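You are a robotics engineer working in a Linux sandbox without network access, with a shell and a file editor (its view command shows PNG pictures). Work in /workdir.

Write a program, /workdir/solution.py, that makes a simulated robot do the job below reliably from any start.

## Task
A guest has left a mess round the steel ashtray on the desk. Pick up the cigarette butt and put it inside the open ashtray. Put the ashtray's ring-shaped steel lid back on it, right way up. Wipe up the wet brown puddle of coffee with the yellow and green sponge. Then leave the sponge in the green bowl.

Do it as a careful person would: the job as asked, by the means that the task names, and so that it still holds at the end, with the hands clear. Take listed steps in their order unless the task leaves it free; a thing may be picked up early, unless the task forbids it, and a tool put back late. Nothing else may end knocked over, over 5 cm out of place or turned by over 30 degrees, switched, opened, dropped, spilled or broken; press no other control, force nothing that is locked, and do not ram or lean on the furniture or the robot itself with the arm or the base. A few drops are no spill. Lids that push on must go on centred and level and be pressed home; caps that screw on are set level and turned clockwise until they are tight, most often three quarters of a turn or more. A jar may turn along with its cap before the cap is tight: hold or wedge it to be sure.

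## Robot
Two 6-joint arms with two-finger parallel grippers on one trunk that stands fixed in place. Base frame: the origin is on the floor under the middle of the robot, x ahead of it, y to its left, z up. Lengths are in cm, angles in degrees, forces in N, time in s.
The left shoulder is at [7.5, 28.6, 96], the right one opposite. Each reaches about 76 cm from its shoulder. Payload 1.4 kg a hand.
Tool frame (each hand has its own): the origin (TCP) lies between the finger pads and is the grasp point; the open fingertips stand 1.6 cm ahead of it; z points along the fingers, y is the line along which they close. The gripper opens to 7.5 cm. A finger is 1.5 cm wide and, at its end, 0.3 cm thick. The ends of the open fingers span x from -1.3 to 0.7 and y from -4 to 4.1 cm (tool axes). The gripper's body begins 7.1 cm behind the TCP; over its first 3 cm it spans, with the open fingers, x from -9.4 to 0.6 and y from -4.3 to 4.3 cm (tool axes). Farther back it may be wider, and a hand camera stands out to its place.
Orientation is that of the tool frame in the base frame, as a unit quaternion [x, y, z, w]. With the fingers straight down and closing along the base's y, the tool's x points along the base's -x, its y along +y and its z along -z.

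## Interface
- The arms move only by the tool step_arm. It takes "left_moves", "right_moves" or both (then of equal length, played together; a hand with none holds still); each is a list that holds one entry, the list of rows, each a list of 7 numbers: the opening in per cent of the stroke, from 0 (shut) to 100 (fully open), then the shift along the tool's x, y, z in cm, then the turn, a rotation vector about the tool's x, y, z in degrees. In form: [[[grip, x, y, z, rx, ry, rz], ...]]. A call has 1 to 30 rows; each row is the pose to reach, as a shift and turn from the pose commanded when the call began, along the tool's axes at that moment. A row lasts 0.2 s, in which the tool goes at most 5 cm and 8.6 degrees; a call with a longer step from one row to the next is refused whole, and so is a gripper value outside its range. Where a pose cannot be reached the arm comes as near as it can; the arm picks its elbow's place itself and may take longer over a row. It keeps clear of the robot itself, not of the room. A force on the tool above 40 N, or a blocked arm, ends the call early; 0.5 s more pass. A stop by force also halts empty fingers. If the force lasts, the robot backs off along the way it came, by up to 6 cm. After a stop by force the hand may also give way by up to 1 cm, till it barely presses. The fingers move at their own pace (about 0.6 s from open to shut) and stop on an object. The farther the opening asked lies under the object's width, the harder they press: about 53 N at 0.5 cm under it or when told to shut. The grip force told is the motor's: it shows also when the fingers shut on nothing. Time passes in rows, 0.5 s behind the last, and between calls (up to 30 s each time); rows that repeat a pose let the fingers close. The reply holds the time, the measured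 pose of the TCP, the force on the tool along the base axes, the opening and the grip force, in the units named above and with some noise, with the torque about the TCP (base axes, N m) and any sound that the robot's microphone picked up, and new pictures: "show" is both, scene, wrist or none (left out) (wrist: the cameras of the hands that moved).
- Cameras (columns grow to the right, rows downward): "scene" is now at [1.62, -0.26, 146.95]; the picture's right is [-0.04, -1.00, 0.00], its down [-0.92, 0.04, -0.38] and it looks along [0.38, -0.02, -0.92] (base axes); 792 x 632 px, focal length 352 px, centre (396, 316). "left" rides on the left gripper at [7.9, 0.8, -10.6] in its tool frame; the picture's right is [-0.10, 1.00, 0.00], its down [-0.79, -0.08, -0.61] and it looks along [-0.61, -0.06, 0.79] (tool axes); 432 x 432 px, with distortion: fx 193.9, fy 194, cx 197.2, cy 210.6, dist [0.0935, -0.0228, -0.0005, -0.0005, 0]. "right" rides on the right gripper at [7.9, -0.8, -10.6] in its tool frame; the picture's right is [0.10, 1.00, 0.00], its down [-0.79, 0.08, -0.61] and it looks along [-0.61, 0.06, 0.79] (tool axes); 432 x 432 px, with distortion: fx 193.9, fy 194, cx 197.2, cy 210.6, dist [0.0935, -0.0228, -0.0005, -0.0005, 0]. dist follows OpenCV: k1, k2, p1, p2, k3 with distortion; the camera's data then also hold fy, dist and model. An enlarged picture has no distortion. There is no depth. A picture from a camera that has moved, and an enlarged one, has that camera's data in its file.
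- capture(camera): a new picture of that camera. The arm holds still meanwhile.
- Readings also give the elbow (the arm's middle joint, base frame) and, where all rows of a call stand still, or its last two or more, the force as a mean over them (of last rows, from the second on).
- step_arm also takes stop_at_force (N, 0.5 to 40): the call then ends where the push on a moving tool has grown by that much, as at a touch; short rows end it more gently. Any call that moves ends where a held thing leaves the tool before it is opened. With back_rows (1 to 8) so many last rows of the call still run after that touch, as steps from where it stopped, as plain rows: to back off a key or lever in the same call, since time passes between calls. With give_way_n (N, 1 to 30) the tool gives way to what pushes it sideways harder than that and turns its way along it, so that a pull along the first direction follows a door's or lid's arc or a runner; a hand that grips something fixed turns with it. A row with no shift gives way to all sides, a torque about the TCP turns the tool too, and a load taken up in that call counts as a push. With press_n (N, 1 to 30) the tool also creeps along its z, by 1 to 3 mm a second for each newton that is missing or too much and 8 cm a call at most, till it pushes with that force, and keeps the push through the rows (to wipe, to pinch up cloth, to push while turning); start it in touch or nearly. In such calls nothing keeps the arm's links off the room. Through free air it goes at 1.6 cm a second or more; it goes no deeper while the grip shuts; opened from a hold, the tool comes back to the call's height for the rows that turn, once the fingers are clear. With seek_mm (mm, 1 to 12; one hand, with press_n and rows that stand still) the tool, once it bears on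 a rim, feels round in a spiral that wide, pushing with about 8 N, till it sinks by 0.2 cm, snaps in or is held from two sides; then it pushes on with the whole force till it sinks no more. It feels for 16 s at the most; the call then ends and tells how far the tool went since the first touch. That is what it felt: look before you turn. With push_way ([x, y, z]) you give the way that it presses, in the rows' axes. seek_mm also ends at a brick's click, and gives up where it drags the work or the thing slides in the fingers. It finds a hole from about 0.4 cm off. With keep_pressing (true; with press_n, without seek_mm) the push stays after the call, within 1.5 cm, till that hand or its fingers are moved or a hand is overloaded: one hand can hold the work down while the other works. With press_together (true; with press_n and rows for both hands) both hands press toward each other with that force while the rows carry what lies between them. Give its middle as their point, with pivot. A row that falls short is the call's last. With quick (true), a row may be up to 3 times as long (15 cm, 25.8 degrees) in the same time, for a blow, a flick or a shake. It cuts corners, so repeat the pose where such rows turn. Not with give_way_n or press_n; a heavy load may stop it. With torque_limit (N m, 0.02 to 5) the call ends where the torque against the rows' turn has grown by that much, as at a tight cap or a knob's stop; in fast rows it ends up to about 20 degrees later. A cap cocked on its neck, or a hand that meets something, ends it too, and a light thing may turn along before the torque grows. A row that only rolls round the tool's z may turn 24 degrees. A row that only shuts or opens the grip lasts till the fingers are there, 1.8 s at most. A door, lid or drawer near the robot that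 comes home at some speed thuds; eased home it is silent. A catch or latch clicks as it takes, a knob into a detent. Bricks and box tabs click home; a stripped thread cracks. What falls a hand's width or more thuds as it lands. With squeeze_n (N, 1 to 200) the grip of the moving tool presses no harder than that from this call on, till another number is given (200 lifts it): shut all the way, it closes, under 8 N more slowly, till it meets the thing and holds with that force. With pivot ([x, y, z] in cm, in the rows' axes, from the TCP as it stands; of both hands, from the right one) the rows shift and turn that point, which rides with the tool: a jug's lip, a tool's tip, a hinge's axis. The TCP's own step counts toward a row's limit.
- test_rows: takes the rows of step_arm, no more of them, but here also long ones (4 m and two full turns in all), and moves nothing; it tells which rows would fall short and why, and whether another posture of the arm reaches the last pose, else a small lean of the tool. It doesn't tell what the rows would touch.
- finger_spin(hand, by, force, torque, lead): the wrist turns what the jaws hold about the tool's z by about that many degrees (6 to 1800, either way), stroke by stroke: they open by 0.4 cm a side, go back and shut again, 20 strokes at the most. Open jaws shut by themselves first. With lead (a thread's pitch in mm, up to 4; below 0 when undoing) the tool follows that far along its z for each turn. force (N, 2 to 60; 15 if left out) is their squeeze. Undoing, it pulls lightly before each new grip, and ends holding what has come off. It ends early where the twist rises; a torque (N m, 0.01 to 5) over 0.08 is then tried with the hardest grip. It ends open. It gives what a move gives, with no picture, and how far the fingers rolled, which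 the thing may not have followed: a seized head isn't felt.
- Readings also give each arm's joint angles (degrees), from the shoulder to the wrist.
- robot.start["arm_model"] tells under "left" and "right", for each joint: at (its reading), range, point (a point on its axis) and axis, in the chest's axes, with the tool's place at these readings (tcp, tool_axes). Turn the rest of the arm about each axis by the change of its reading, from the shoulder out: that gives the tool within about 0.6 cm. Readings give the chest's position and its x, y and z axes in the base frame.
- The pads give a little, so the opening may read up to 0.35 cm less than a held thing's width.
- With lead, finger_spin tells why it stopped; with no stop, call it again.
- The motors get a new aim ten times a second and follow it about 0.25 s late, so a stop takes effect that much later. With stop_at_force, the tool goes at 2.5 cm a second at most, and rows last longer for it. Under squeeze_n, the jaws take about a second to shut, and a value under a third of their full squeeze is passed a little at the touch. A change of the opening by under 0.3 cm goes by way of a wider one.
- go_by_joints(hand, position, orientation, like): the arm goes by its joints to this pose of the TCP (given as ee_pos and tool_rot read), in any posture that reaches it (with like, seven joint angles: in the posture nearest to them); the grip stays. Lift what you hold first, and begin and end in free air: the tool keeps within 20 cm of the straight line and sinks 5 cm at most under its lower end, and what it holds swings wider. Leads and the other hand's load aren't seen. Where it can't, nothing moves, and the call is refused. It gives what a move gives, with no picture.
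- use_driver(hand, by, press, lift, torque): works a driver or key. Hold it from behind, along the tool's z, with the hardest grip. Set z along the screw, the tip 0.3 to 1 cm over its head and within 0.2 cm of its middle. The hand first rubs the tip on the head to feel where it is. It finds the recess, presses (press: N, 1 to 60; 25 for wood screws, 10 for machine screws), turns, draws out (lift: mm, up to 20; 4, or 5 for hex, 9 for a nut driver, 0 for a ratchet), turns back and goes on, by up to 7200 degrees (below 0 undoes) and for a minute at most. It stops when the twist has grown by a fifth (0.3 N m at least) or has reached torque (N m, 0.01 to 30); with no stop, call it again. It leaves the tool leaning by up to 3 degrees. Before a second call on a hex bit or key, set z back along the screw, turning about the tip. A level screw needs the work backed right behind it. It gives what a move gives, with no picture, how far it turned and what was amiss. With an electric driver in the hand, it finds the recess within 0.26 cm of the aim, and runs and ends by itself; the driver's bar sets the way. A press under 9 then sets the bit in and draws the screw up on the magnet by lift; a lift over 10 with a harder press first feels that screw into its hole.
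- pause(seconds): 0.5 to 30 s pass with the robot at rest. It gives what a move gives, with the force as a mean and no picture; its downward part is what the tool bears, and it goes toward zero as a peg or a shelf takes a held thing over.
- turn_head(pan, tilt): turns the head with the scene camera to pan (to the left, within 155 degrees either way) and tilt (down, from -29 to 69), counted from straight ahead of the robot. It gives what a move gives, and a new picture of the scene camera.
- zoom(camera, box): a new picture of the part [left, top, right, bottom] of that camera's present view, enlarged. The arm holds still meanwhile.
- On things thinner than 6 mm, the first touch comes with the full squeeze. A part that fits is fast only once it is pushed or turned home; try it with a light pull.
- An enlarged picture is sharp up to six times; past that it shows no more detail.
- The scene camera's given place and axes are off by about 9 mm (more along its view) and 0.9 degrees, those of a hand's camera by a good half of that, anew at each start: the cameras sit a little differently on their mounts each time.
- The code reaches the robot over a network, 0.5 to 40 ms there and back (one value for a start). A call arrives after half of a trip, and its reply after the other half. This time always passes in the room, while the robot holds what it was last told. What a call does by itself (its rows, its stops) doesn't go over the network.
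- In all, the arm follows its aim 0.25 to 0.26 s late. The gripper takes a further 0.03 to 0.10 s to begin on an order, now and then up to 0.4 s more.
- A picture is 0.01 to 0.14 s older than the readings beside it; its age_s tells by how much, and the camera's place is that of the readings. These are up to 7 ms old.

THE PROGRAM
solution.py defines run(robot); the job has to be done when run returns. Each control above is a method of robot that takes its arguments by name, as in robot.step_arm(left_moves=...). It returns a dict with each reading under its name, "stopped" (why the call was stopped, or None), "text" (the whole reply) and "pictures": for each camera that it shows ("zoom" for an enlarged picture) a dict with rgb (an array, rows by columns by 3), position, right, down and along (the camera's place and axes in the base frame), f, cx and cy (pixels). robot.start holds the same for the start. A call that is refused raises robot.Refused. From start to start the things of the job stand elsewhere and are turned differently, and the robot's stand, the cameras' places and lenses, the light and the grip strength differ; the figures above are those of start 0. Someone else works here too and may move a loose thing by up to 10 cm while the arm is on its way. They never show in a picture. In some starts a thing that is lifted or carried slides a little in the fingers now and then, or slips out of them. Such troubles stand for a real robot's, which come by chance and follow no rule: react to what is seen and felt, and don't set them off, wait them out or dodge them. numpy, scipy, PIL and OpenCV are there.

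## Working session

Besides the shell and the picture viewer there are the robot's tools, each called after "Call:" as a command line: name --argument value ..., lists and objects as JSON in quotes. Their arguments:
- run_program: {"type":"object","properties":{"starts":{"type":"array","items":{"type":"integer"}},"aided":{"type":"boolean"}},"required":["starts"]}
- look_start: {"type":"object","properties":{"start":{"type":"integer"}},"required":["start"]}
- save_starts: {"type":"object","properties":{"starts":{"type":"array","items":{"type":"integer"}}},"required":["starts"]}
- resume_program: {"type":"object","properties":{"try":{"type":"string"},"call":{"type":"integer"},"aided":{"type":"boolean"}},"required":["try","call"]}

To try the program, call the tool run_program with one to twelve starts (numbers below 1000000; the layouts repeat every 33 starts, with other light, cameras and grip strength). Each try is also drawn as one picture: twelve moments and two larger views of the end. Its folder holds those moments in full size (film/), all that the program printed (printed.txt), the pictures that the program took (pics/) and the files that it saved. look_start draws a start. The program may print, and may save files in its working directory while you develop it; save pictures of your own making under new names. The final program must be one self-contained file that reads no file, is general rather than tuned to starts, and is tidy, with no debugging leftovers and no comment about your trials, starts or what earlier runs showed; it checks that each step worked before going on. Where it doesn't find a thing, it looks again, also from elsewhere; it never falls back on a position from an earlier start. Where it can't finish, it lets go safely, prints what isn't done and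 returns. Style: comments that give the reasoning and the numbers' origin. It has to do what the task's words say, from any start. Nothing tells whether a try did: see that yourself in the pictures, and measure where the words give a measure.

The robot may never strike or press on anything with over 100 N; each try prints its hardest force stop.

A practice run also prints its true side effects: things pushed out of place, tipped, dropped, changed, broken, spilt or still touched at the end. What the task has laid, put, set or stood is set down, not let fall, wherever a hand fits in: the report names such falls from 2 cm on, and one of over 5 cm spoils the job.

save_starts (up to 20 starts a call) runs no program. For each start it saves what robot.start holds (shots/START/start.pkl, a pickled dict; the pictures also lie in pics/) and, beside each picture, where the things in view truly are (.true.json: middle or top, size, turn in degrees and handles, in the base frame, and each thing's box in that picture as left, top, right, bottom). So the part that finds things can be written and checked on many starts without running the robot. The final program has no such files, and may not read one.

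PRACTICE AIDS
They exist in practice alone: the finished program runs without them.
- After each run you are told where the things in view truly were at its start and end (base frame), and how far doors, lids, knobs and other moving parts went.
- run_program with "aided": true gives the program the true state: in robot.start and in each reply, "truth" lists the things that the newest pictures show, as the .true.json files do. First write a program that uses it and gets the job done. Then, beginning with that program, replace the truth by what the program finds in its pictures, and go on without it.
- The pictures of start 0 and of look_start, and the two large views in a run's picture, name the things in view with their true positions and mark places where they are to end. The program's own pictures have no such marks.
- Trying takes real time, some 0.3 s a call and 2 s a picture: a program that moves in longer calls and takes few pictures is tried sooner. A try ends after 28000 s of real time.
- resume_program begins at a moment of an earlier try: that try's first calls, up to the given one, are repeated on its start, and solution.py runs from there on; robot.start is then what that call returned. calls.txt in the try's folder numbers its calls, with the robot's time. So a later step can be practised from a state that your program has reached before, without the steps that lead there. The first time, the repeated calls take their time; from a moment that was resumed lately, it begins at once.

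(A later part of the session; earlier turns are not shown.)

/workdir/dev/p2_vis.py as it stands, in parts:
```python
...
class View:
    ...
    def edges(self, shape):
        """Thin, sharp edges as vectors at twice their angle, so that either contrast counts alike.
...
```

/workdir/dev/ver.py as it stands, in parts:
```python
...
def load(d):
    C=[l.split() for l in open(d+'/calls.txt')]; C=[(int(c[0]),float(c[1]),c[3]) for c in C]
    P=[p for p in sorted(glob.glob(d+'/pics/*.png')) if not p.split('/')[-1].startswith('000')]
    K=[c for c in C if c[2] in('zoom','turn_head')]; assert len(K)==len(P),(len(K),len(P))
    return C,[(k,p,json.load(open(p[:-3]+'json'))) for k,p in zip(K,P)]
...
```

```bash
cd /workdir/dev; sed -n 1,135p p2_vis.py; cat x_grip.py; cat x_lid.py | head -60
```

```text
# ---------------------------------------------------------------- the things' shapes
# Measured in enlarged pictures: (radius, height above the foot) in cm.

class Round:
    """A turned thing. An edge is (profile, outer, reach): where the profile's outer or inner
    contour shows, up to so many degrees round from the side that faces the camera."""

    def __init__(self, radius, height, edges):
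        self.radius, self.height, self.edges = radius, height, edges
        self.body = np.array([radius * heading(a) + z * UP for a in range(0, 360, 15) for z in (0, height)])

    def outline(self, eye):
        """Points and tangents of the edges seen from the eye, in the thing's own frame."""
        points, tangents = [], []
        for profile, outer, reach in self.edges:
            angles = np.arange(-177.5, 180, 5)
            angles = np.radians(angles[abs(angles) <= reach])
            profile = np.array(profile)
            slope = (profile[:, 0] - norm(eye[:2]) * np.cos(angles)[:, None]) / np.maximum(eye[2] - profile[:, 1], 0.1)
            r, z = profile[np.argmax(slope if outer else -slope, axis=1)].T
            angles += np.arctan2(eye[1], eye[0])
            points.append(np.c_[r * np.cos(angles), r * np.sin(angles), z])
            tangents.append(np.c_[-np.sin(angles), np.cos(angles), 0 * z])
        return np.vstack(points), np.vstack(tangents)


class Block:
    """The sponge: a block with rounded corners, long along x. Its outline is that of the green layer."""

    def __init__(self, length, width, height, corner, layer):
        self.length, self.width, self.height, self.layer = length, width, height, layer
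        core = np.array([length / 2 - corner, width / 2 - corner, 0])
        self.radius = norm(core) + corner
        rim = [(core * np.sign(heading(a)), heading(a)) for a in range(15, 360, 30)]
        for s in np.linspace(-1, 1, 16):
            rim += [(core * [s, side, 0], np.array([0, side, 0])) for side in (-1, 1)]
            rim += [(core * [side, s, 0], np.array([side, 0, 0])) for side in (-1, 1)]
        self.normals = np.array([n for _, n in rim])
        self.rim = np.array([p for p, _ in rim]) + corner * self.normals
        self.body = np.vstack([self.rim[::2], self.rim[::2] + height * UP])

    def outline(self, eye):
        facing = ((eye - self.rim) * self.normals).sum(axis=1) > 0
        return self.rim + np.outer(self.height - self.layer * facing, UP), np.cross(UP, self.normals)


LID = Round(5.05, 1.5, [([(5.05, 0.02), (4.96, 0.9), (4.0, 1.42)], True, 180),
                        ([(4.09, 1.39)], True, 130),
                        ([(4.34, 1.0)], True, 80),
                        ([(2.13, 1.53), (2.09, 1.18), (1.96, 0.84)], False, 180)])
UPTURNED = Round(5.05, 1.5, [([(5.03, 1.48)], True, 180),    # the lid, after it has fallen on its top
                             ([(4.96, 0.6), (4.0, 0.08)], True, 60),
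                             ([(2.13, -0.03), (2.09, 0.32), (1.96, 0.66)], False, 180)])
ASHTRAY = Round(4.65, 3.4, [([(4.54, 3.4)], True, 180),
                            ([(3.2, 0.05), (3.82, 0.46), (4.4, 0.91), (4.6, 1.21), (4.68, 1.97)], True, 85)])
BOWL = Round(5.75, 7.0, [([(5.74, 6.98)], True, 180),
                         ([(5.36, 6.96)], True, 180),
                         ([(3.2, 0.05), (4.2, 0.62), (4.76, 1.22), (5.48, 3.67), (5.74, 6.82)], True, 85)])
SPONGE = Block(9.4, 6.3, 3.3, 0.8, 0.6)
BUTT = Round(1.6, 0.7, [])
PUDDLE = Round(6.0, 0.0, [])


class Thing:
    """A shape at a place: the middle of its foot, and its axes."""

    def __init__(self, shape, foot, axes=np.eye(3), score=0.0):
        self.shape, self.foot, self.axes, self.score = shape, np.array(foot, float), axes, score

    @property
    def tilt(self):
        return np.degrees(np.arccos(min(1, self.axes[2, 2])))

    @property
    def yaw(self):
        return yaw_of(self.axes[:, 0])

    @property
    def body(self):
        return self.foot + self.shape.body @ self.axes.T

    @property
    def crown(self):
        """The middle of its top, which pictures fix better than its foot."""
        return self.foot + self.shape.height * self.axes[:, 2]

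    @property
    def top(self):
        return self.body[:, 2].max()

    def moved(self, shift, axes=np.eye(3)):
        """The thing turned about the origin, then shifted: takes it out of a frame at that pose."""
        return Thing(self.shape, shift + axes @ self.foot, axes @ self.axes, self.score)

    def relative_to(self, position, axes):
        return self.moved(-axes.T @ position, axes.T)


def apart(thing, other):
    return norm((thing.foot - other.foot)[:2])


# ---------------------------------------------------------------- pictures

class View:
    """An enlarged (so undistorted) picture with its camera."""

    def __init__(self, picture, origin, axes, white):
        self.rgb, self.origin, self.axes, self.white = picture["rgb"], origin, axes, white
        self.matrix = np.array([[picture["f"], 0, picture["cx"]], [0, picture["f"], picture["cy"]], [0, 0, 1]]) @ axes.T
        self.hidden = np.zeros(self.rgb.shape[:2], np.uint8)

    def pixels(self, points):
        image = (points - self.origin) @ self.matrix.T
        return image[..., :2] / np.maximum(image[..., 2:], 0.5)

    def rays(self, pixels):
        return np.c_[pixels, np.ones(len(pixels))] @ np.linalg.inv(self.matrix).T

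    def on_plane(self, pixels, z):
        rays = self.rays(pixels)
        return self.origin + rays * (z - self.origin[2]) / np.minimum(rays[:, 2:], -1e-3)

    def sample(self, image, points):
        """The image's values where these points show; 0 outside the picture."""
        return ndimage.map_coordinates(image, self.pixels(points).T[::-1], order=0)

    def hide(self, points):
        """Leaves out what lies behind this convex body."""
        cv2.fillConvexPoly(self.hidden, cv2.convexHull(self.pixels(points).round().astype(np.int32)), 1)

    def colours(self):
        """Log red, and log red/green and green/blue against the desk's: free of light and cast."""


def run(robot):
    desk = Desk(robot)
    step = PutLidOn(desk)
    desk.survey(step.needs)
    for squeeze, deep in [(28,0),(10,0),(50,0),(10,1),(28,1),(50,1)]*2:
        try:
            lid = desk[LID]
            hand, grasp, axes, opening = choose(step.grasps())
            hand.approach(lid.foot + 5 * UP - axes @ grasp, axes, opening, desk.without())
            for height, unsure in ((3, 1.2), (2, 0.4)):
                position = hand.sight(lid, unsure, level=True).foot - axes @ grasp
                hand.move(position + height * UP, axes, pace=0.8)
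            hand.move(position + 0.8 * UP, axes, pace=0.6)
            hand.lower(position + (-0.6 if deep else 0.3) * UP, axes, step=0.2)
            seen = hand.sight(lid, 0.4)
            off = seen.foot - hand.position - hand.axes @ grasp
            hand.take(seen, 0, squeeze, 2.5, 3.9)
            home = hand.position; res = []
            try:
                for d in ([0,0,1.6],[-3,-5,1.8],[0,0,1.8],[-3,-5,1.8],[0,0,1.8]):
                    hand.move(home + d, axes, pace=0.8 if not res else 2)
                    hand.check_load()
                    res.append('%.2f/%.2f/%.2f' % (hand.load.foot[2], hand.load.axes[1,2], hand.width))
                hand.move(home + 0.1 * UP, axes, pace=0.5)
            finally:
                note('RESULT', squeeze, deep, off[2], *res)
            hand.release()
            hand.move(hand.position + 4 * UP, axes, pace=1)
        except Trouble as t:
            note('TROUBLE', t)
            hand.recover(); desk.fresh = False; desk.survey(step.needs)


def run(robot):
    import pickle
    now = robot.start
    s = pickle.load(open('/workdir/runs/012_start4/log.pkl','rb'))[0][2]
    for p in s['pictures'].values(): p['rgb']=cv2.imdecode(p.pop('png'),1)
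    robot.start = s
    desk = Desk(robot)
    desk.head.advance = -0.06
    desk.things[ASHTRAY] = Thing(ASHTRAY, [62.0, 0, 75])
    for h in desk.hands:
        h.parked = True; h.reading = robot.pause(seconds=0.5); h.command = h.read_pose()
        h.reading = robot.go_by_joints(hand=h.name, position=(h.position+[0,0,1]).tolist(), orientation=h.reading[h.name+'_tool_rot']); h.command=(h.command[0]+[0,0,1],h.command[1])
    print(achieve(PutLidOn(desk), robot))
```

```bash
cd /workdir/dev; grep -n "^class \|^def \|^[A-Z_]* = " p2_vis.py | sed -n 8,60p; sed -n '/^class Camera/,$p' p2_vis.py
```

```text
62:BUTT = Round(1.6, 0.7, [])
63:PUDDLE = Round(6.0, 0.0, [])
66:class Thing:
101:def apart(thing, other):
107:class View:
167:def smoothed(edges, blur):
173:def doubled(normals):
178:def outline_normals(view, points, tangents):
183:def fit(view, guess, across, depth, tilt, seed):
231:def likely_places(view, shape, grid):
245:class Patch:
259:def patches(view, mask, z, least=12):
268:def find_butts(view, desk, shade=0.25):
296:def find_sponges(view, desk):
304:def find_puddles(view, desk):
318:class Camera:
369:def surroundings(points, margin):
373:class HeadCamera(Camera):
400:FINGER_TIP = np.array([0.45, 0.18, 1.6])
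401:FINGER_POINT = np.array([[0.55, -0.05, 1.7], [0.55, 0.45, 1.7], [-0.5, -0.05, 1.7], [0.7, 0.95, -0.6],
403:FINGER_ROOT = np.array([[0.7, 0.95, -0.6], [0.7, 3.0, -5.0], [0.7, 3.0, -7.1], [0.7, 0, -7.1], [-5.5, 0, -7.1]])
404:PALM = np.array([[x, y, z] for x in (-9.4, -4.4, 0.6) for y in (-5.5, 0, 5.5) for z in (-7.1, -10)])
407:def finger(points, width, side):
411:class HandCamera(Camera):
class Camera:
    """A camera, whose given place can be corrected."""

    def __init__(self, robot, name):
        self.robot, self.name = robot, name
        self.whole = robot.start["pictures"][name]
        self.white = np.zeros(2, np.float32)
        self.shift = np.zeros(3)    # where it sees a thing, less where the head's camera does

    @staticmethod
    def given_pose(picture):
        axes = np.array([picture[key] for key in ("right", "down", "along")]).T
        return np.array(picture["position"]), Rotation.from_matrix(axes).as_matrix()

    def enlarge(self, points, origin, axes):
        """A picture of the part of the view from this pose that holds the points."""
        pixels = View(self.whole, origin, axes, self.white).pixels(points)
        size = np.array(self.whole["rgb"].shape[1::-1])
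        low, high = np.clip(pixels.min(axis=0), 0, size), np.clip(pixels.max(axis=0), 0, size)
        half = size * np.clip(((high - low) / size).max(), 1 / 6, 1) / 2
        middle = np.clip((low + high) / 2, half, size - half)
        box = np.r_[middle - half, middle + half].round().astype(int).tolist()
        return self.robot.zoom(camera=self.name, box=box)["pictures"]["zoom"]

    def measure(self, guess, across, depth, tilt, behind=()):
        """The thing near the guess, from a close-up; None if it is not there."""
        view = self.look(surroundings(guess.body, 0.5 + 2 * across))
        for thing in behind:
            view.hide(thing.body)
        if guess.shape is BUTT:
            found = find_butts(view, guess.foot[2], self.shade)
            return next((thing for thing in found if apart(thing, guess) < 1 + 3 * across), None)
        # A wide search may end on a reflection, so it is made twice.
        fits = [fit(view, guess, across, depth, tilt, seed) for seed in range(2 if across > 1 else 1)]
        best = max(fits, key=lambda t: t.score)
        if guess.shape in self.other_side:
            other = fit(view, Thing(self.other_side[guess.shape], best.foot, best.axes), 0.5, 1, 4, 0)
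            note('   side', best.shape is LID, best.score, other.score)
            # The underside has fewer edges and so fits more easily: it must win by a margin.
            best = max(best, other, key=lambda t: t.score - 0.06 * (t.shape is UPTURNED))
        show(view, best, guess, (across, depth, tilt))
        return best if best.score > self.least_score else None

    def slid_to(self, thing, z, upright=True):
        """The thing with its foot at a known height, its top staying on the same line of sight."""
        axes = levelling(thing.axes[:, 2]) @ thing.axes if upright else thing.axes
        rise, ray = thing.shape.height * axes[:, 2], thing.crown - self.origin
        crown = self.origin + ray * (z + rise[2] - self.origin[2]) / ray[2]
        return Thing(thing.shape, crown - rise, axes, thing.score)


def surroundings(points, margin):
    return (np.atleast_2d(points)[:, None] + margin * np.r_[np.eye(3), -np.eye(3)]).reshape(-1, 3)


class HeadCamera(Camera):
    """Sees the whole desk; its frame is the one in which the things are kept."""
    least_score, shade = 0.45, 0.3
    other_side = {}    # from so far off, the lid looks much the same either way up

    def __init__(self, robot):
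        super().__init__(robot, "scene")
        self.advance = 0.0    # how far along its view it truly lies from its given place

    def point(self, pan, tilt):
        self.whole = self.robot.turn_head(pan=pan, tilt=tilt)["pictures"]["scene"]

    def pose(self, picture):
        origin, axes = self.given_pose(picture)
        return origin + self.advance * axes[:, 2], axes

    @property
    def origin(self):
        return self.pose(self.whole)[0]

    def look(self, points):
        picture = self.enlarge(points, *self.pose(self.whole))
        return View(picture, *self.pose(picture), self.white)


# In the tool's frame, with y counted outward from the pad: the point of a finger that shows as
# its tip to the hand's camera, and bodies that enclose the finger's point and its root.
FINGER_TIP = np.array([0.45, 0.18, 1.6])
FINGER_POINT = np.array([[0.55, -0.05, 1.7], [0.55, 0.45, 1.7], [-0.5, -0.05, 1.7], [0.7, 0.95, -0.6],
                         [0.7, -0.05, -7.1], [-5.5, -0.05, -7.1]])
FINGER_ROOT = np.array([[0.7, 0.95, -0.6], [0.7, 3.0, -5.0], [0.7, 3.0, -7.1], [0.7, 0, -7.1], [-5.5, 0, -7.1]])
PALM = np.array([[x, y, z] for x in (-9.4, -4.4, 0.6) for y in (-5.5, 0, 5.5) for z in (-7.1, -10)])


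def finger(points, width, side):
    return (points + [0, width / 2, 0]) * [1, side, 1]


class HandCamera(Camera):
    """Sees things in its arm's own frame: where the readings would have to be to meet them."""
    least_score, shade = 0.38, 1.2    # the hand shadows what it looks at
    other_side = {LID: UPTURNED, UPTURNED: LID}

    def __init__(self, robot, arm):
        super().__init__(robot, arm.name)
        self.arm = arm
        (position, axes), (origin, sight) = arm.read_pose(), self.given_pose(self.whole)
        self.given_mount = self.mount = (axes.T @ (origin - position), axes.T @ sight)
        self.calibrated = False
        self.tips_seen = {}    # by opening and side

    @property
    def origin(self):
        return self.arm.position + self.arm.axes @ self.mount[0]

    def look(self, points):
        position, axes = self.arm.position, self.arm.axes
        picture = self.enlarge(points, self.origin, axes @ self.mount[1])
        view = View(picture, self.origin, axes @ self.mount[1], self.white)
        if self.calibrated:
            fingers = [finger(part, self.arm.width, side) for part in (FINGER_POINT, FINGER_ROOT) for side in (-1, 1)]
            for part in fingers + [PALM]:
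                view.hide(position + part @ axes.T)
        return view

    def sight_tips(self):
        """Notes each fingertip (tool frame) that shows clearly, with the ray to it (camera frame)."""
        position, axes = self.arm.position, self.arm.axes
        tips = np.array([finger(FINGER_TIP, self.arm.width, side) for side in (-1, 1)])
        view = self.look(surroundings(position + tips @ axes.T, 2.4))
        grey = cv2.GaussianBlur(view.rgb.mean(axis=2), (0, 0), 0.7)
        scale = norm(np.subtract(*view.pixels(position + tips @ axes.T))) / norm(tips[0] - tips[1])
        for tip, (u, v) in zip(tips, view.pixels(position + tips @ axes.T).astype(int)):
            reach = int(2.2 * scale)    # over four times the mount's usual error; the finger comes from below
            left, top = max(u - reach, 0), max(v - reach, 0)
            window = grey[top:v + reach * 3 // 2, left:u + reach]
            dark, light = np.percentile(window, 1), np.median(window[:reach])
            labels, _ = ndimage.label(ndimage.binary_opening(window < dark + 0.4 * (light - dark), np.ones((5, 5))))
            if light < 2 * dark or not labels[-1].any():
                continue
            shape = labels == np.bincount(labels[-1][labels[-1] > 0]).argmax()
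            # A dark thing behind the finger joins its shape, but does not end in so narrow a peak.
            peak = ndimage.white_tophat(np.maximum.accumulate(shape).sum(axis=0), int(scale), mode="nearest").argmax()
            rows, columns = np.nonzero(shape & (abs(np.arange(shape.shape[1]) - peak) < 0.7 * scale))
            end, point = rows < rows.min() + 0.15 * scale, rows < rows.min() + 0.5 * scale
            note('   tip', rows.min(), point.sum() / scale ** 2, dark, light)
            # The last 0.5 cm of a finger cover 0.2 to 0.3 square cm; more or less is something behind it.
            if rows.min() > 0 and 0.15 < point.sum() / scale ** 2 < 0.34:
                ray = view.axes.T @ view.rays([[left + columns[end].mean(), top + rows.min() - 0.5]])[0]
                self.tips_seen[self.arm.opening, tip[1] > 0] = tip, ray
        return view

    def calibrate(self, desk):
        """Finds where the camera sits, from the fingertips at two openings against the desk."""
        for opening in (STROKE, 4.0):
            self.arm.grip(opening)
            view = self.sight_tips()
        if len(self.tips_seen) < 3:    # two fix its place, a third checks them
            return
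        tips, rays = np.array(list(self.tips_seen.values())).transpose(1, 0, 2)
        self.tips_seen = {}

        def mount(x):
            return self.given_mount[0] + x[:3], self.given_mount[1] @ turn(x[3:])

        def misfit(x):
            origin, axes = mount(x)
            seen = (tips - origin) @ axes
            # A tip is seen to about 0.002 rad; the mount is off by about 0.5 cm and 0.5 degrees.
            return np.r_[(seen[:, :2] / seen[:, 2:] - rays[:, :2]).ravel() / 0.002, x / 0.5]

        result = least_squares(misfit, np.zeros(6))
        note('mount', self.name, result.x, result.fun[:-6])
        if abs(result.fun).max() < 5:
            self.mount, self.calibrated = mount(result.x), True
            view.balance(view.on_plane(np.mgrid[10:430:10, 10:170:10].reshape(2, -1).T, desk))
```

```bash
cd /workdir/dev; cat > slips3.py <<'E'
import glob,re,sys,numpy as np,pickle
from scipy.spatial.transform import Rotation as R
np.set_printoptions(precision=2,suppress=True,linewidth=200)
vec=lambda l:[np.array([float(x) for x in m.split()]) for m in re.findall(r'\[([-\d. e]+)\]',l)]
rows=[]
for f in sorted(glob.glob('/workdir/runs/0[1234]*/notes.txt')):
    if f[14:17] in ('015','025'): continue
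    cur='?'; L=None; new=[]
    for l in open(f):
        if ' plan ' in l:
            cur=l.split()[2]; row=None
            if cur=='lid': hand=l.split()[3]; g,j=vec(l)
        if 'handover' in l: cur='h'
        if cur!='lid': continue
        if ' lid off ' in l: row=dict(run=f[14:-10],call=int(l.split()[0]),hand=hand,g=g,j=j,off=vec(l)[0],w=np.nan,loads=[],slip=0); new.append(row)
        if row is None: continue
        if ' take ' in l: row['w']=float(l.split()[2]); row['F']=vec(l)[1]
        if ' load ' in l: row['loads'].append(vec(l)+[float(l.split()[-1])])
        if 'TROUBLE' in l:
            if ('left the tool' in l or 'slipped' in l or 'shifted' in l): row['slip']=int(l.split()[0])-row['call']
            elif 'did not get' in l: row['slip']=-1
    if new:
        try: L=pickle.load(open(f.replace('notes.txt','log.pkl'),'rb'))
        except Exception: L=None
        for row in new:
            row['ang']=row['tilt']=np.nan
            if L:
                r=L[row['call']][2]; t=[t for t in r.get('truth') or [] if t['name']=='corner ashtray lid']
                k=row['call']
                while row['hand']+'_tool_rot' not in L[k][2]: k-=1
                A=R.from_quat(L[k][2][row['hand']+'_tool_rot']).as_matrix(); row['A']=A
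                row['ff']=[L[k][2].get(row['hand']+'_finger_force') for k in range(row['call']+1,min(len(L),row['call']+4))]
                if t:
                    t=t[0]; d=-np.sign(row['g'][1])*A[:,1]; row['t']=t
                    yaw=[v for k,v in t.items() if k in('yaw','turn','turned')][0]
                    row['ang']=(np.degrees(np.arctan2(d[1],d[0]))-yaw)%360; row['tilt']=t['tilt']
    rows+=new
pickle.dump(rows,open('slips3.pkl','wb'))
print(len(rows),[r['t'] for r in rows if 't' in r][0])
E
timeout 570 python3 slips3.py
```

```text
327 {'name': 'corner ashtray lid', 'centre': [37.7, 1.6, 75.7], 'size': [10.1, 10.1, 1.5], 'yaw': -87.0, 'tilt': 0, 'foot_top_z': [75.0, 76.5]}
```

```bash
cd /workdir/dev; cat > slips4.py <<'E'
import pickle,numpy as np
np.set_printoptions(precision=2,suppress=True,linewidth=200)
rows=[r for r in pickle.load(open('slips3.pkl','rb')) if r['slip']>=0 and not r['tilt']>90]
for r in rows:
    if r['slip']>0: print(r['run'],r['call'],'+',r['slip'],'tilt',r['tilt'],'ang %.0f'%(r['ang']%120),'off',r['off'],'w',r['w'],' '.join('%.2f/%.2f/%.2f'%(l[0][2],l[1][1]*np.sign(r['g'][1]),l[2]) for l in r['loads']))
def tab(name,f,edges):
    print(name,' '.join('[%s:%d/%d]'%(a,sum(r['slip']>0 for r in S),len(S)) for a,b in zip(edges,edges[1:]) for S in [[r for r in rows if a<=f(r)<b]]))
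tab('ang',lambda r:r['ang']%120,list(range(0,121,10)))
tab('tilt',lambda r:r['tilt'],[0,3,15,90])
tab('z',lambda r:r['off'][2],[-1,-.4,-.3,-.2,-.1,0,.1,1])
tab('w',lambda r:r['w'],[2.5,3,3.1,3.2,3.25,3.3,3.35,3.4,3.5,4])
tab('loadz',lambda r:r['loads'][0][0][2] if r['loads'] else np.nan,[1,1.5,1.6,1.7,1.8,1.9,2,2.1,3])
E
python3 slips4.py
```

```text
011_start0 66 + 2 tilt 0 ang 14 off [ 0.06  0.1  -0.17] w 3.35 
011_start3 69 + 2 tilt 0 ang 110 off [-0.11 -0.08 -0.25] w 3.33 
014_start11 81 + 5 tilt 0 ang 64 off [ 0.07  0.18 -0.18] w 3.31 1.87/-0.08/3.25
014_start11 132 + 2 tilt 26 ang 62 off [ 0.66 -0.06  0.1 ] w 3.32 
014_start11 157 + 4 tilt 25 ang 47 off [ 0.41 -0.14 -0.23] w 3.3 1.91/-0.00/3.30
014_start11 185 + 4 tilt 25 ang 83 off [ 0.64 -0.32 -0.  ] w 3.29 1.77/-0.06/3.29
014_start11 216 + 32 tilt 25 ang 60 off [ 0.41 -0.06  0.05] w 3.34 1.78/-0.03/3.34 1.62/-0.06/3.34 1.63/-0.11/3.26
016_start11 29 + 2 tilt 26 ang 46 off [ 0.52 -0.23 -0.15] w 3.3 
016_start11 105 + 4 tilt 25 ang 2 off [ 0.43 -0.23 -0.33] w 3.2 1.98/-0.04/3.20
016_start11 161 + 4 tilt 25 ang 18 off [ 0.48 -0.38 -0.31] w 3.19 1.87/-0.11/3.19
021_start50 89 + 4 tilt 0 ang 38 off [ 0.02  0.03 -0.16] w 3.32 1.79/-0.03/3.32
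023_start66 29 + 2 tilt 0 ang 12 off [ 0.05  0.12 -0.1 ] w 3.4 
023_start67 235 + 4 tilt 0 ang 64 off [-0.05 -0.08 -0.1 ] w 3.48 1.60/0.00/3.48
023_start69 179 + 2 tilt nan ang nan off [-0.17  0.04 -0.21] w 3.18 
024_start69 499 + 4 tilt 0 ang 91 off [-0.09 -0.07 -0.13] w 3.33 1.69/-0.01/3.33
024_start69 530 + 5 tilt 0 ang 59 off [ 0.01 -0.   -0.17] w 3.35 1.69/-0.03/3.35
026_start69 243 + 2 tilt 0 ang 85 off [ 0.17 -0.   -0.14] w 3.34 
029_start73 97 + 5 tilt 0 ang 72 off [ 0.03 -0.08 -0.15] w 3.32 1.82/-0.02/3.30
029_start77 70 + 5 tilt 0 ang 59 off [ 0.14  0.   -0.2 ] w 3.36 1.87/-0.01/3.37
030_start100 69 + 5 tilt 0 ang 90 off [ 0.06 -0.04 -0.13] w 3.39 1.83/-0.02/3.38
030_start101 70 + 5 tilt 0 ang 44 off [ 0.14  0.04 -0.21] w 3.3 1.90/-0.01/3.30
030_start101 99 + 8 tilt 0 ang 49 off [ 0.24 -0.08 -0.24] w 3.4 1.95/-0.02/3.33 1.85/-0.04/3.35
030_start99 70 + 2 tilt 0 ang 13 off [ 0.01 -0.13 -0.19] w 3.38 
031_start105 80 + 2 tilt 0 ang 110 off [ 0.13  0.06 -0.14] w 3.34 
031_start107 69 + 2 tilt 0 ang 3 off [-0.04  0.12 -0.11] w 3.3 
031_start110 70 + 5 tilt 0 ang 59 off [ 0.12  0.11 -0.12] w 3.38 1.81/-0.01/3.38
037_start57 82 + 5 tilt 0 ang 87 off [ 0.05  0.07 -0.12] w 3.35 1.83/-0.00/3.35
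044_start200 29 + 5 tilt 0 ang 47 off [ 0.01 -0.03  0.11] w 3.47 1.63/-0.01/3.47
045_start200 61 + 2 tilt 22 ang 30 off [ 0.32  0.31 -0.14] w 3.04 
045_start200 87 + 1 tilt 23 ang 64 off [ 0.45  0.25 -0.12] w nan 
045_start200 112 + 4 tilt 24 ang 100 off [ 0.48  0.37 -0.35] w 3.33 2.11/-0.03/3.32
045_start200 140 + 2 tilt 21 ang 109 off [ 0.47  0.18 -0.12] w 3.28 
045_start200 167 + 1 tilt 21 ang 82 off [ 0.34 -0.08 -0.25] w nan 
045_start200 192 + 5 tilt 21 ang 108 off [ 0.42  0.07 -0.18] w 3.05 1.80/-0.19/3.05
045_start200 537 + 2 tilt 0 ang 105 off [-0.08 -0.05 -0.09] w 3.35 
045_start201 29 + 2 tilt 0 ang 111 off [-0.07 -0.03 -0.12] w 3.45 
045_start201 168 + 5 tilt 12 ang 103 off [ 0.07 -0.25 -0.16] w 3.38 1.61/-0.05/3.36
045_start201 261 + 68 tilt 0 ang 58 off [ 0.29 -0.24 -0.07] w 3.43 1.61/-0.03/3.43 1.48/-0.09/3.25 1.50/-0.09/3.25
045_start27 65 + 4 tilt 22 ang 104 off [ 0.27  0.01 -0.14] w 3.35 1.64/-0.07/3.35
045_start27 221 + 2 tilt 0 ang 47 off [ 0.12 -0.05 -0.1 ] w 3.28 
045_start57 62 + 13 tilt 21 ang 90 off [ 0.42 -0.25  0.81] w 3.58 
045_start57 233 + 13 tilt 11 ang 81 off [-0.    0.08 -0.13] w 3.3 1.84/-0.02/3.30
ang [0:2/25] [10:4/21] [20:0/8] [30:2/15] [40:6/27] [50:5/20] [60:4/10] [70:1/18] [80:6/32] [90:3/21] [100:5/14] [110:3/42]
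tilt [0:24/195] [3:2/19] [15:15/39]
z [-1:0/5] [-0.4:3/6] [-0.3:6/36] [-0.2:23/154] [-0.1:5/33] [0:2/10] [0.1:3/12]
w [2.5:0/0] [3:2/3] [3.1:2/6] [3.2:1/11] [3.25:3/47] [3.3:15/74] [3.35:10/71] [3.4:6/35] [3.5:1/7]
loadz [1:0/26] [1.5:0/13] [1.6:7/22] [1.7:3/66] [1.8:9/86] [1.9:4/19] [2:0/5] [2.1:1/1]
```

```bash
cd /workdir/dev; cat > lean_v.py <<'E'
import sys,cv2,numpy as np,re
T=[]
for spec in sys.argv[1:]:
    run,calls=spec.split(':')
    N=open(f'../runs/{run}/notes.txt').read().splitlines()
    for c in calls.split(','):
        l=[l for l in N if l.startswith(c+'   fit')][-1]; print(l[:150]); i=int(l.split()[2])
        im=cv2.imread(f'../runs/{run}/fit{i:03d}.jpg'); im=cv2.resize(im,(420,420),interpolation=cv2.INTER_AREA); cv2.putText(im,run[9:]+':'+c,(5,20),0,.7,(0,255,255),2); T.append(im)
while len(T)%3: T.append(T[0]*0)
cv2.imwrite('a.png',np.vstack([np.hstack(T[i:i+3]) for i in range(0,len(T),3)]))
E
python3 lean_v.py 045_start200:61,87,112,140,167,192; awk '$1>=76 && $1<=90' ../runs/045_start200/notes.txt | cut -c1-160
```

```text
61   fit 23 lid hand [ 46.89 -25.92  76.96] n [-20.72  -5.04] d [-0.04  0.21  0.01] s 0.62 true [46.3, -26.0, 77.6] 22
87   fit 35 lid hand [ 47.56 -26.75  77.08] n [-20.15  -8.4 ] d [-0.04  0.29  0.04] s 0.64 true [47.0, -26.9, 77.6] 23
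112   fit 47 lid hand [ 48.43 -27.08  77.22] n [-19.67 -13.11] d [-0.09  0.31  0.01] s 0.63 true [48.0, -27.4, 77.7] 24
140   fit 60 lid hand [ 45.39 -24.15  76.94] n [-21.93  -0.52] d [-0.05  0.09 -0.02] s 0.61 true [44.9, -24.2, 77.5] 21
167   fit 72 lid hand [ 45.62 -23.9   76.86] n [-21.48  -0.1 ] d [ 0.04 -0.06 -0.  ] s 0.63 true [45.0, -23.9, 77.5] 21
192   fit 84 lid hand [ 45.65 -22.91  76.93] n [-22.13   2.44] d [ 0.01  0.02 -0.05] s 0.63 true [45.1, -23.0, 77.5] 21
76   fit 30 sponge head [33.   11.37 75.06] n [-1.04  0.41] d [-0.03 -0.1   0.06] s 0.9 true [33.1, 11.8, 76.6] None
77   fit 31 lid head [ 47.19 -27.52  76.51] n [-19.81  -8.25] d [-0.02  0.01  0.03] s 0.7 true [47.0, -26.9, 77.6] 23
78   fit 32 ashtray head [ 52.92 -24.43  75.  ] n [-0.1   0.07] d [0.02 0.01 0.  ] s 0.7 true [53.3, -23.8, 76.7] 0
78 lid on?
78 cost -1.46
78 plan lid right [0.45 3.5  1.6 ] [ -8.33  28.2  129.64 -17.68  21.03 -13.94]
80    side True 0.68 0.53
80   fit 33 lid hand [ 47.4  -26.88  77.13] n [-18.3   -8.08] d [-0.22 -0.08  0.14] s 0.68 true [47.0, -26.9, 77.6] 23
80 sight [ 47.6  -26.86  77.14] shift [0.65 0.52 0.24] sag [-3.9  -0.8  -0.19]
82    side True 0.67 0.46
82   fit 34 lid hand [ 47.63 -26.99  77.1 ] n [-20.34  -8.9 ] d [ 0.03 -0.14 -0.04] s 0.67 true [47.0, -26.9, 77.6] 23
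82 sight [ 47.6  -27.04  77.04] shift [0.65 0.33 0.15] sag [-4.59 -0.22 -0.24]
85    lower 78.83 [-0.4   0.01 78.6 ] [ 0.65 -0.51  2.55]
86    lower 78.63 [-0.43  0.06 78.32] [-1.24 -0.65  1.96]
87    side True 0.64 0.38
87   fit 35 lid hand [ 47.56 -26.75  77.08] n [-20.15  -8.4 ] d [-0.04  0.29  0.04] s 0.64 true [47.0, -26.9, 77.6] 23
87 sight [ 47.56 -26.75  77.08] shift [0.59 0.62 0.18] sag [-4.59 -0.22 -0.24]
87 lid off [ 0.45  0.25 -0.12]
88 STOP stopped in row 4 (right hand): the held thing left the tool; the commanded pose is now the 2.13 1.6 [-2.03 -0.21  1.22]
88 TROUBLE stopped in row 4 (right hand): the held thing left the tool; the commanded pose is now the measured one
```

View /workdir/dev/a.png

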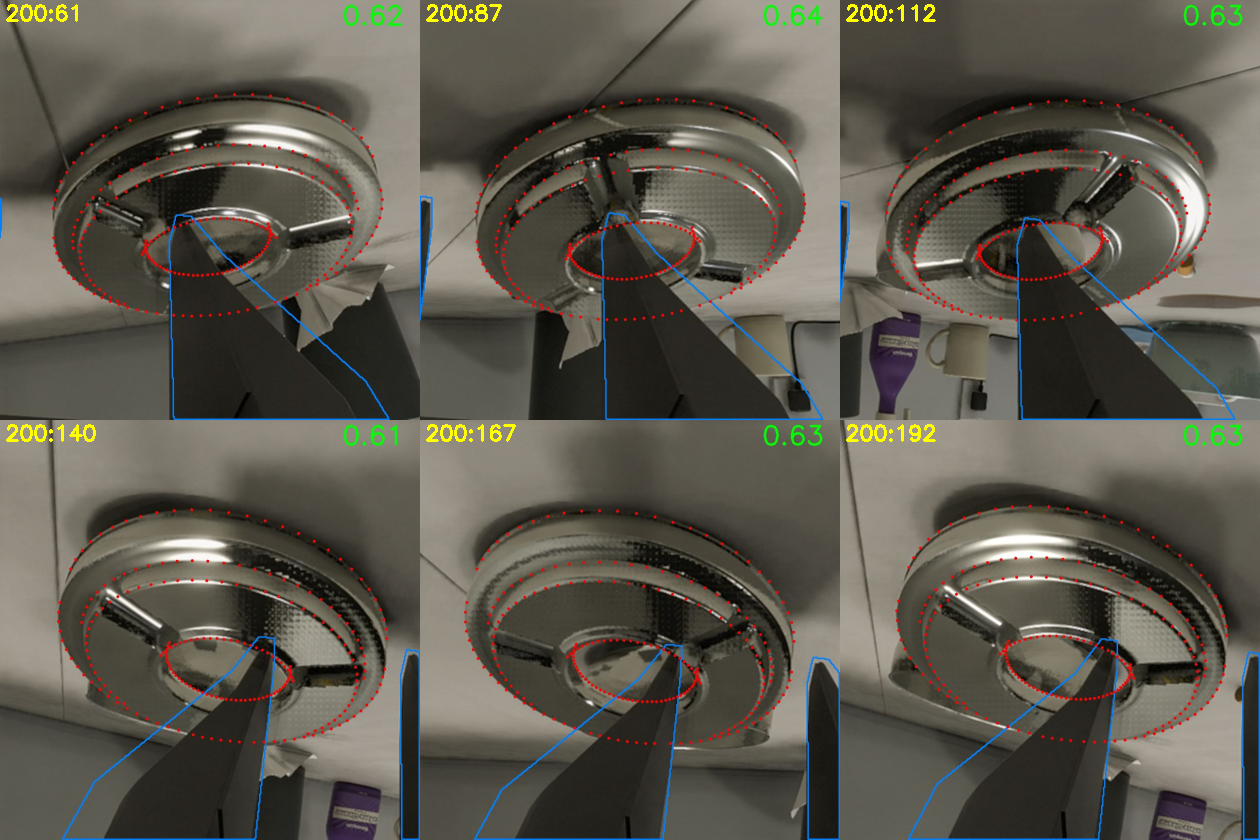

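```bash
cd /workdir/dev; awk '$1>=252 && $1<=325' ../runs/045_start200/notes.txt | grep -v "bowl\|sponge\|puddle" | cut -c1-140; python3 - <<'E'
import pickle,cv2,numpy as np
T=[]
for run,c,xy in (('045_start200',252,(53,-24)),('045_start57',500,(41,-24)),('045_start207',42,(63,-12))):
    L=pickle.load(open(f'../runs/{run}/log.pkl','rb'))
    best=None
    for n,k,r in L[c:c+45]:
        p=r.get('pictures',{}).get('zoom')
        if p and p['position'][2]>130:
            d=np.r_[xy,77]-p['position']; z=d@p['along']; u=p['cx']+p['f']*(d@p['right'])/z; v=p['cy']+p['f']*(d@p['down'])/z
            if 200<u<600 and 150<v<480 and (best is None or p['f']>best['f']): best=p
    T.append(cv2.resize(cv2.imdecode(best['png'],1)[:,:,::-1],(440,350),interpolation=cv2.INTER_AREA))
cv2.imwrite('a.png',np.hstack(T))
E
```

```text
252 SETUP 2.18 258 lid [-1.6 -4.9  1.1] 26
256   fit 111 lid head [34.61 11.16 75.32] n [-0.12  4.09] d [-0.09 -0.09  0.32] s 0.19 true [52.0, -28.3, 77.8] 26
257   fit 112 lid head [ 51.67 -23.    76.54] n [-3.38 -4.15] d [-1.23  0.4   1.54] s 0.23 true [52.0, -28.3, 77.8] 26
258   fit 113 lid head [34.75 11.2  74.66] n [4.   4.51] d [ 0.05 -0.05 -0.34] s 0.2 true [52.0, -28.3, 77.8] 26
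259   fit 114 lid head [ 53.06 -23.67  74.93] n [-16.95   0.02] d [ 0.16 -0.27 -0.07] s 0.28 true [52.0, -28.3, 77.8] 26
260   fit 115 ashtray head [ 53.29 -23.88  75.05] n [-1.66 -1.28] d [0.04 0.22 0.05] s 0.56 true [53.6, -23.4, 76.7] 0
261   fit 116 ashtray head [ 53.32 -30.31  72.78] n [-1.98 -6.75] d [ 1.82 -0.26 -2.22] s 0.37 true [53.6, -23.4, 76.7] 0
262   fit 117 ashtray head [ 53.12 -28.4   73.96] n [ -6.46 -26.27] d [-0.13 -4.3  -1.04] s 0.53 true [53.6, -23.4, 76.7] 0
263   fit 118 ashtray head [ 54.86 -29.62  71.22] n [ -9.2  -25.14] d [ 3.36  0.43 -3.78] s 0.57 true [53.6, -23.4, 76.7] 0
267   fit 120 lid head [ 53.27 -23.85  74.73] n [-4.38  2.2 ] d [ 0.72 -0.45 -0.27] s 0.25 true [52.0, -28.3, 77.8] 26
268   fit 121 lid head [ 53.91 -24.07  73.92] n [-19.01   1.13] d [ 1.36 -0.67 -1.08] s 0.28 true [52.0, -28.3, 77.8] 26
271    side True 0.2 0.22
271   fit 122 lid hand [34.9  14.05 73.98] n [7.91 0.3 ] d [ 0.55  1.05 -1.02] s 0.2 true [52.0, -28.3, 77.8] 26
272    side True 0.09 0.15
272   fit 123 lid hand [62.48 24.2  75.4 ] n [-6.95 -1.23] d [1.18 0.7  0.4 ] s 0.15 true [52.0, -28.3, 77.8] 26
273    side True 0.29 0.27
273   fit 124 lid hand [34.84 12.57 75.55] n [11.16  3.28] d [ 0.49 -0.43  0.55] s 0.29 true [52.0, -28.3, 77.8] 26
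274    side True 0.19 0.17
274   fit 125 lid hand [62.11 22.93 76.91] n [ -0.81 -13.58] d [ 0.81 -0.57  1.91] s 0.19 true [52.0, -28.3, 77.8] 26
277    side True 0.16 0.33
277   fit 126 lid hand [27.44 34.64 74.86] n [3.17 6.74] d [ 0.44 -0.41 -0.14] s 0.33 true [52.0, -28.3, 77.8] 26
278    side True 0.15 0.17
278   fit 127 lid hand [65.18 -0.93 76.35] n [0.58 4.93] d [-1.72 -1.68  1.35] s 0.15 true [52.0, -28.3, 77.8] 26
279    side True 0.24 0.3
279   fit 128 lid hand [25.15 36.09 75.7 ] n [-1.08 21.48] d [-1.85  1.04  0.7 ] s 0.24 true [52.0, -28.3, 77.8] 26
280    side True 0.38 0.55
280   fit 129 lid hand [66.87 -3.01 73.94] n [15.65 26.94] d [-0.03 -3.76 -1.06] s 0.55 true [52.0, -28.3, 77.8] 26
281 lid on?
281 cost 4.12
281 plan lid right [0.45 3.5  1.6 ] [ 22.25  67.98  58.12   8.66 -10.47  14.1 ]
284    side False 0.09 0.24
284   fit 130 lid hand [71.46 -5.92 78.7 ] n [14.05  4.05] d [ 4.42 -2.4   3.35] s 0.24 true [52.0, -28.3, 77.8] 26
285    side False 0.27 0.23
285   fit 131 lid hand [72.58 -5.79 78.77] n [ 5.03 -6.03] d [ 5.54 -2.27  3.42] s 0.23 true [52.0, -28.3, 77.8] 26
285 TROUBLE a thing is no longer where it was seen
293   fit 133 lid head [ 55.95 -25.3   73.05] n [-5.99  3.25] d [ 1.3  -0.85 -1.95] s 0.24 true [52.0, -28.3, 77.8] 26
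294   fit 134 lid head [35.25 11.38 73.94] n [-1.48  1.06] d [ 0.55  0.13 -1.06] s 0.2 true [52.0, -28.3, 77.8] 26
295   fit 135 lid head [ 56.   -24.81  70.69] n [-12.24   1.37] d [ 1.35 -0.36 -4.31] s 0.26 true [52.0, -28.3, 77.8] 26
296   fit 136 lid head [34.8  11.15 75.42] n [-4.71  5.16] d [ 0.1  -0.1   0.42] s 0.2 true [52.0, -28.3, 77.8] 26
297   fit 137 ashtray head [ 53.5  -24.08  74.62] n [-0.98 -0.34] d [ 0.25  0.02 -0.38] s 0.52 true [53.6, -23.4, 76.7] 0
298   fit 138 ashtray head [ 53.74 -30.44  72.17] n [-1.91 -7.6 ] d [ 1.54 -0.74 -2.83] s 0.37 true [53.6, -23.4, 76.7] 0
299   fit 139 ashtray head [ 54.57 -29.65  71.12] n [ -5.46 -25.  ] d [ 1.32 -5.55 -3.88] s 0.52 true [53.6, -23.4, 76.7] 0
300   fit 140 ashtray head [ 54.54 -29.4   71.72] n [ -7.23 -24.71] d [ 2.34  0.3  -3.28] s 0.55 true [53.6, -23.4, 76.7] 0
304   fit 142 lid head [ 52.79 -23.66  75.41] n [-3.96  2.43] d [ 0.24 -0.26  0.41] s 0.24 true [52.0, -28.3, 77.8] 26
305   fit 143 lid head [34.55 11.17 75.41] n [ 1.3  -1.43] d [-0.15 -0.08  0.41] s 0.21 true [52.0, -28.3, 77.8] 26
306   fit 144 lid head [ 53.14 -23.76  74.86] n [-13.2    6.92] d [ 0.59 -0.36 -0.14] s 0.27 true [52.0, -28.3, 77.8] 26
307   fit 145 lid head [34.74 11.23 75.05] n [ 0.23 -0.74] d [ 0.04 -0.02  0.05] s 0.22 true [52.0, -28.3, 77.8] 26
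310    side True 0.25 0.21
310   fit 146 lid hand [34.98 11.22 77.32] n [2.68 2.79] d [-0.42 -2.13  2.32] s 0.25 true [52.0, -28.3, 77.8] 26
311    side True 0.1 0.16
311   fit 147 lid hand [62.61 24.23 74.31] n [-1.04  1.93] d [ 1.31  0.73 -0.69] s 0.1 true [52.0, -28.3, 77.8] 26
312    side True 0.24 0.24
312   fit 148 lid hand [36.4  14.18 71.81] n [ 7.25 -4.71] d [ 1.    0.83 -3.19] s 0.24 true [52.0, -28.3, 77.8] 26
313    side True 0.19 0.18
313   fit 149 lid hand [60.82 21.7  77.84] n [  0.19 -13.03] d [-0.48 -1.8   2.84] s 0.19 true [52.0, -28.3, 77.8] 26
316    side True 0.16 0.33
316   fit 150 lid hand [26.7  33.63 75.24] n [2.36 6.77] d [-0.3  -1.42  0.24] s 0.33 true [52.0, -28.3, 77.8] 26
317    side True 0.11 0.17
317   fit 151 lid hand [67.6   4.43 72.58] n [-2.92  2.12] d [ 0.7   3.33 -2.42] s 0.11 true [52.0, -28.3, 77.8] 26
318    side True 0.44 0.4
318   fit 152 lid hand [26.32 35.48 75.96] n [-0.51 20.88] d [-0.68  0.43  0.96] s 0.44 true [52.0, -28.3, 77.8] 26
319    side True 0.31 0.6
319   fit 153 lid hand [67.35 -1.72 73.13] n [15.63 26.93] d [ 0.45 -2.82 -1.87] s 0.6 true [52.0, -28.3, 77.8] 26
320 lid on?
320 cost 4.12
320 plan lid right [0.45 3.5  1.6 ] [ 22.4   67.98  58.12   8.66 -10.47  14.1 ]
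323    side False 0.07 0.06
323   fit 154 lid hand [65.95 -5.26 76.44] n [-3.81  0.61] d [-1.02 -1.9   1.09] s 0.06 true [52.0, -28.3, 77.8] 26
324    side False 0.28 0.23
324   fit 155 lid hand [75.12 -5.26 78.06] n [ 5.71 -6.07] d [ 8.15 -1.9   2.71] s 0.23 true [52.0, -28.3, 77.8] 26
324 TROUBLE a thing is no longer where it was seen
```

View /workdir/dev/a.png

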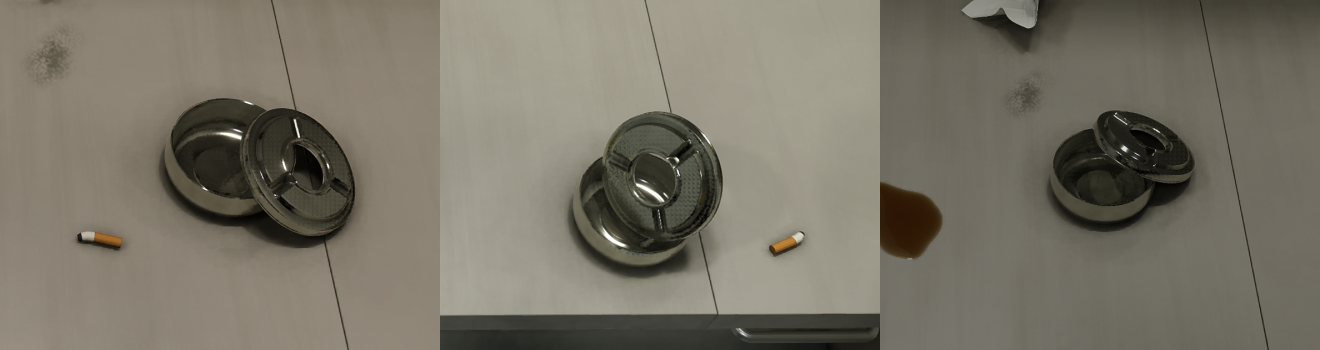

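```bash
cd /workdir/dev; sed -n 133,245p p2_vis.py; grep -h SETUP ../runs/045*/notes.txt | awk '{print $0}' | cut -c1-80 | head -0
```

```text
    def colours(self):
        """Log red, and log red/green and green/blue against the desk's: free of light and cast."""
        red, green, blue = np.log(cv2.GaussianBlur(self.rgb.astype(np.float32), (0, 0), 0.8) + 4).transpose(2, 0, 1)
        return red, red - green - self.white[0], green - blue - self.white[1]

    def balance(self, points):
        """Takes the desk's colour from these points, most of which must show bare desk."""
        seen = self.sample(1 - self.hidden, points) > 0
        self.white += [np.median(self.sample(c, points[seen])) for c in self.colours()[1:]]

    def edges(self, shape):
        """Thin, sharp edges as vectors at twice their angle, so that either contrast counts alike.

        Steel mirrors the room and the arm casts shadows, but such slopes are broad: they are taken off.
        """
        if shape is SPONGE:
            image, faint = cv2.GaussianBlur(np.clip(self.colours()[1], -0.45, -0.05), (0, 0), 1.0), 0.015
        else:
            image, faint = cv2.GaussianBlur(np.log(self.rgb.mean(axis=2) + 15), (0, 0), 1.0), 0.008
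        gx, gy = (cv2.Sobel(image.astype(np.float32), cv2.CV_32F, i, 1 - i) / 8 for i in (1, 0))
        slope = np.hypot(gx, gy) + 1e-9
        nx, ny = gx / slope, gy / slope
        v, u = np.indices(slope.shape, dtype=np.float32)

        def beside(d):
            return sum(cv2.remap(g, u + d * nx, v + d * ny, cv2.INTER_LINEAR) * n for g, n in ((gx, nx), (gy, ny)))

        sharp = np.maximum(slope - np.maximum(beside(3) + beside(-3), 0) / 2, 0)
        sharp *= (slope >= beside(1)) & (slope >= beside(-1)) & (cv2.dilate(self.hidden, np.ones((7, 7))) == 0)
        weight = sharp ** 2 / (sharp ** 2 + faint ** 2)
        return np.dstack([weight * (nx * nx - ny * ny), weight * 2 * nx * ny])


def smoothed(edges, blur):
    """Blurred so that a full edge still counts 1 on its crest, and a bundle of reflections no more."""
    field = cv2.GaussianBlur(edges, (0, 0), blur) * np.float32(2.5 * blur)
    return field / np.maximum(norm(field), 1)[..., None]


def doubled(normals):
    x, y = np.moveaxis(normals / norm(normals)[..., None], -1, 0)
    return np.stack([x * x - y * y, 2 * x * y], axis=-1)


def outline_normals(view, points, tangents):
    along = view.pixels(points + 0.05 * tangents) - view.pixels(points)
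    return along[..., ::-1] * [1, -1] / np.maximum(norm(along), 1e-9)[..., None]


def fit(view, guess, across, depth, tilt, seed):
    """The pose near the guess at which the thing's outline lies best on the picture's edges.

    across and depth (cm, to the line of sight) and tilt (degrees) tell how unsure the guess is.
    Many random poses are improved side by side on ever less blurred edges. The score is the
    share of the visible outline that lies on an edge.
    """
    edges, random = view.edges(guess.shape), np.random.default_rng(seed)
    sight = levelling((view.origin - guess.foot) / norm(view.origin - guess.foot))
    spread = np.array([across, across, depth, tilt, tilt, max(tilt, 3) if guess.shape is SPONGE else 0.01])

    def posed(x):
        return Thing(guess.shape, guess.foot + x[:3] @ sight, guess.axes @ turn(x[3:]))

    def pixels(poses):
        matrices = (view.matrix @ guess.axes @ turn(poses[:, 3:])).astype(np.float32)
        shifts = ((guess.foot + poses[:, :3] @ sight - view.origin) @ view.matrix.T).astype(np.float32)
        image = (matrices.reshape(-1, 3) @ points.T.astype(np.float32)).reshape(len(poses), 3, -1) + shifts[:, :, None]
        return image[:, 0] / image[:, 2], image[:, 1] / image[:, 2]

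    def scores(poses):
        match = cv2.remap(field, *pixels(poses), cv2.INTER_LINEAR).reshape(len(poses), -1) @ doubled(normals).ravel()
        return match / visible - 0.004 * ((poses / spread) ** 2).sum(axis=1)

    poses, best = random.normal(size=(20000, 6)) * spread, np.zeros(6)
    for blur, keep in ((4, 200), (2.5, 80), (1.6, 25), (1.1, 6), (1.1, 3)):
        thing = posed(best)
        points, tangents = guess.shape.outline(thing.axes.T @ (view.origin - thing.foot))
        placed = thing.foot + points @ thing.axes.T
        normals = outline_normals(view, placed, tangents @ thing.axes.T)
        visible = max(view.sample(1 - view.hidden, placed).sum(), len(points) / 3)
        # Steps are scaled so that each moves the outline by about the blur, whichever way it goes.
        nudged = np.stack(pixels(best + 0.05 * np.r_[np.zeros((1, 6)), np.eye(6)]), axis=-1)
        effect = ((nudged[1:] - nudged[0]) * normals).sum(axis=-1) / 0.05
        scale = np.linalg.cholesky(np.linalg.inv(effect @ effect.T / len(points) / blur ** 2 + np.diag(spread ** -2.0)))
        field = smoothed(edges, blur)
        poses = poses[np.argsort(-scores(poses))[:keep]]
        for step in (0.8, 0.6, 0.5, 0.4, 0.3, 0.2, 0.15):
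            variants = poses[:, None] + step * random.normal(size=(keep, 2400 // keep, 6)) @ scale.T
            variants[:, 0] = poses
            marks = scores(variants.reshape(-1, 6)).reshape(keep, -1)
            poses = variants[np.arange(keep), marks.argmax(axis=1)]
        best = poses[marks.max(axis=1).argmax()]
    thing = posed(best)
    thing.score = marks.max()
    return thing


def likely_places(view, shape, grid):
    """The three places of the grid where an upright round thing's outline matches best."""
    field, marks = smoothed(view.edges(shape), 1.3), np.zeros(grid.shape[:2])
    for rows in np.array_split(np.arange(grid.shape[0]), 4):
        for columns in np.array_split(np.arange(grid.shape[1]), 8):
            feet = grid[np.ix_(rows, columns)].reshape(-1, 3)
            points, tangents = shape.outline(view.origin - feet.mean(axis=0))
            ways = doubled(outline_normals(view, feet.mean(axis=0) + points, tangents))
            found = cv2.remap(field, view.pixels(feet[:, None] + points).astype(np.float32), None, cv2.INTER_LINEAR)
            marks[np.ix_(rows, columns)] = (found * ways).sum(axis=2).mean(axis=1).reshape(len(rows), -1)
    peaks = np.argwhere(marks == ndimage.maximum_filter(marks, 25))
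    return sorted((Thing(shape, grid[i, j], score=marks[i, j]) for i, j in peaks), key=lambda t: -t.score)[:3]


class Patch:
```

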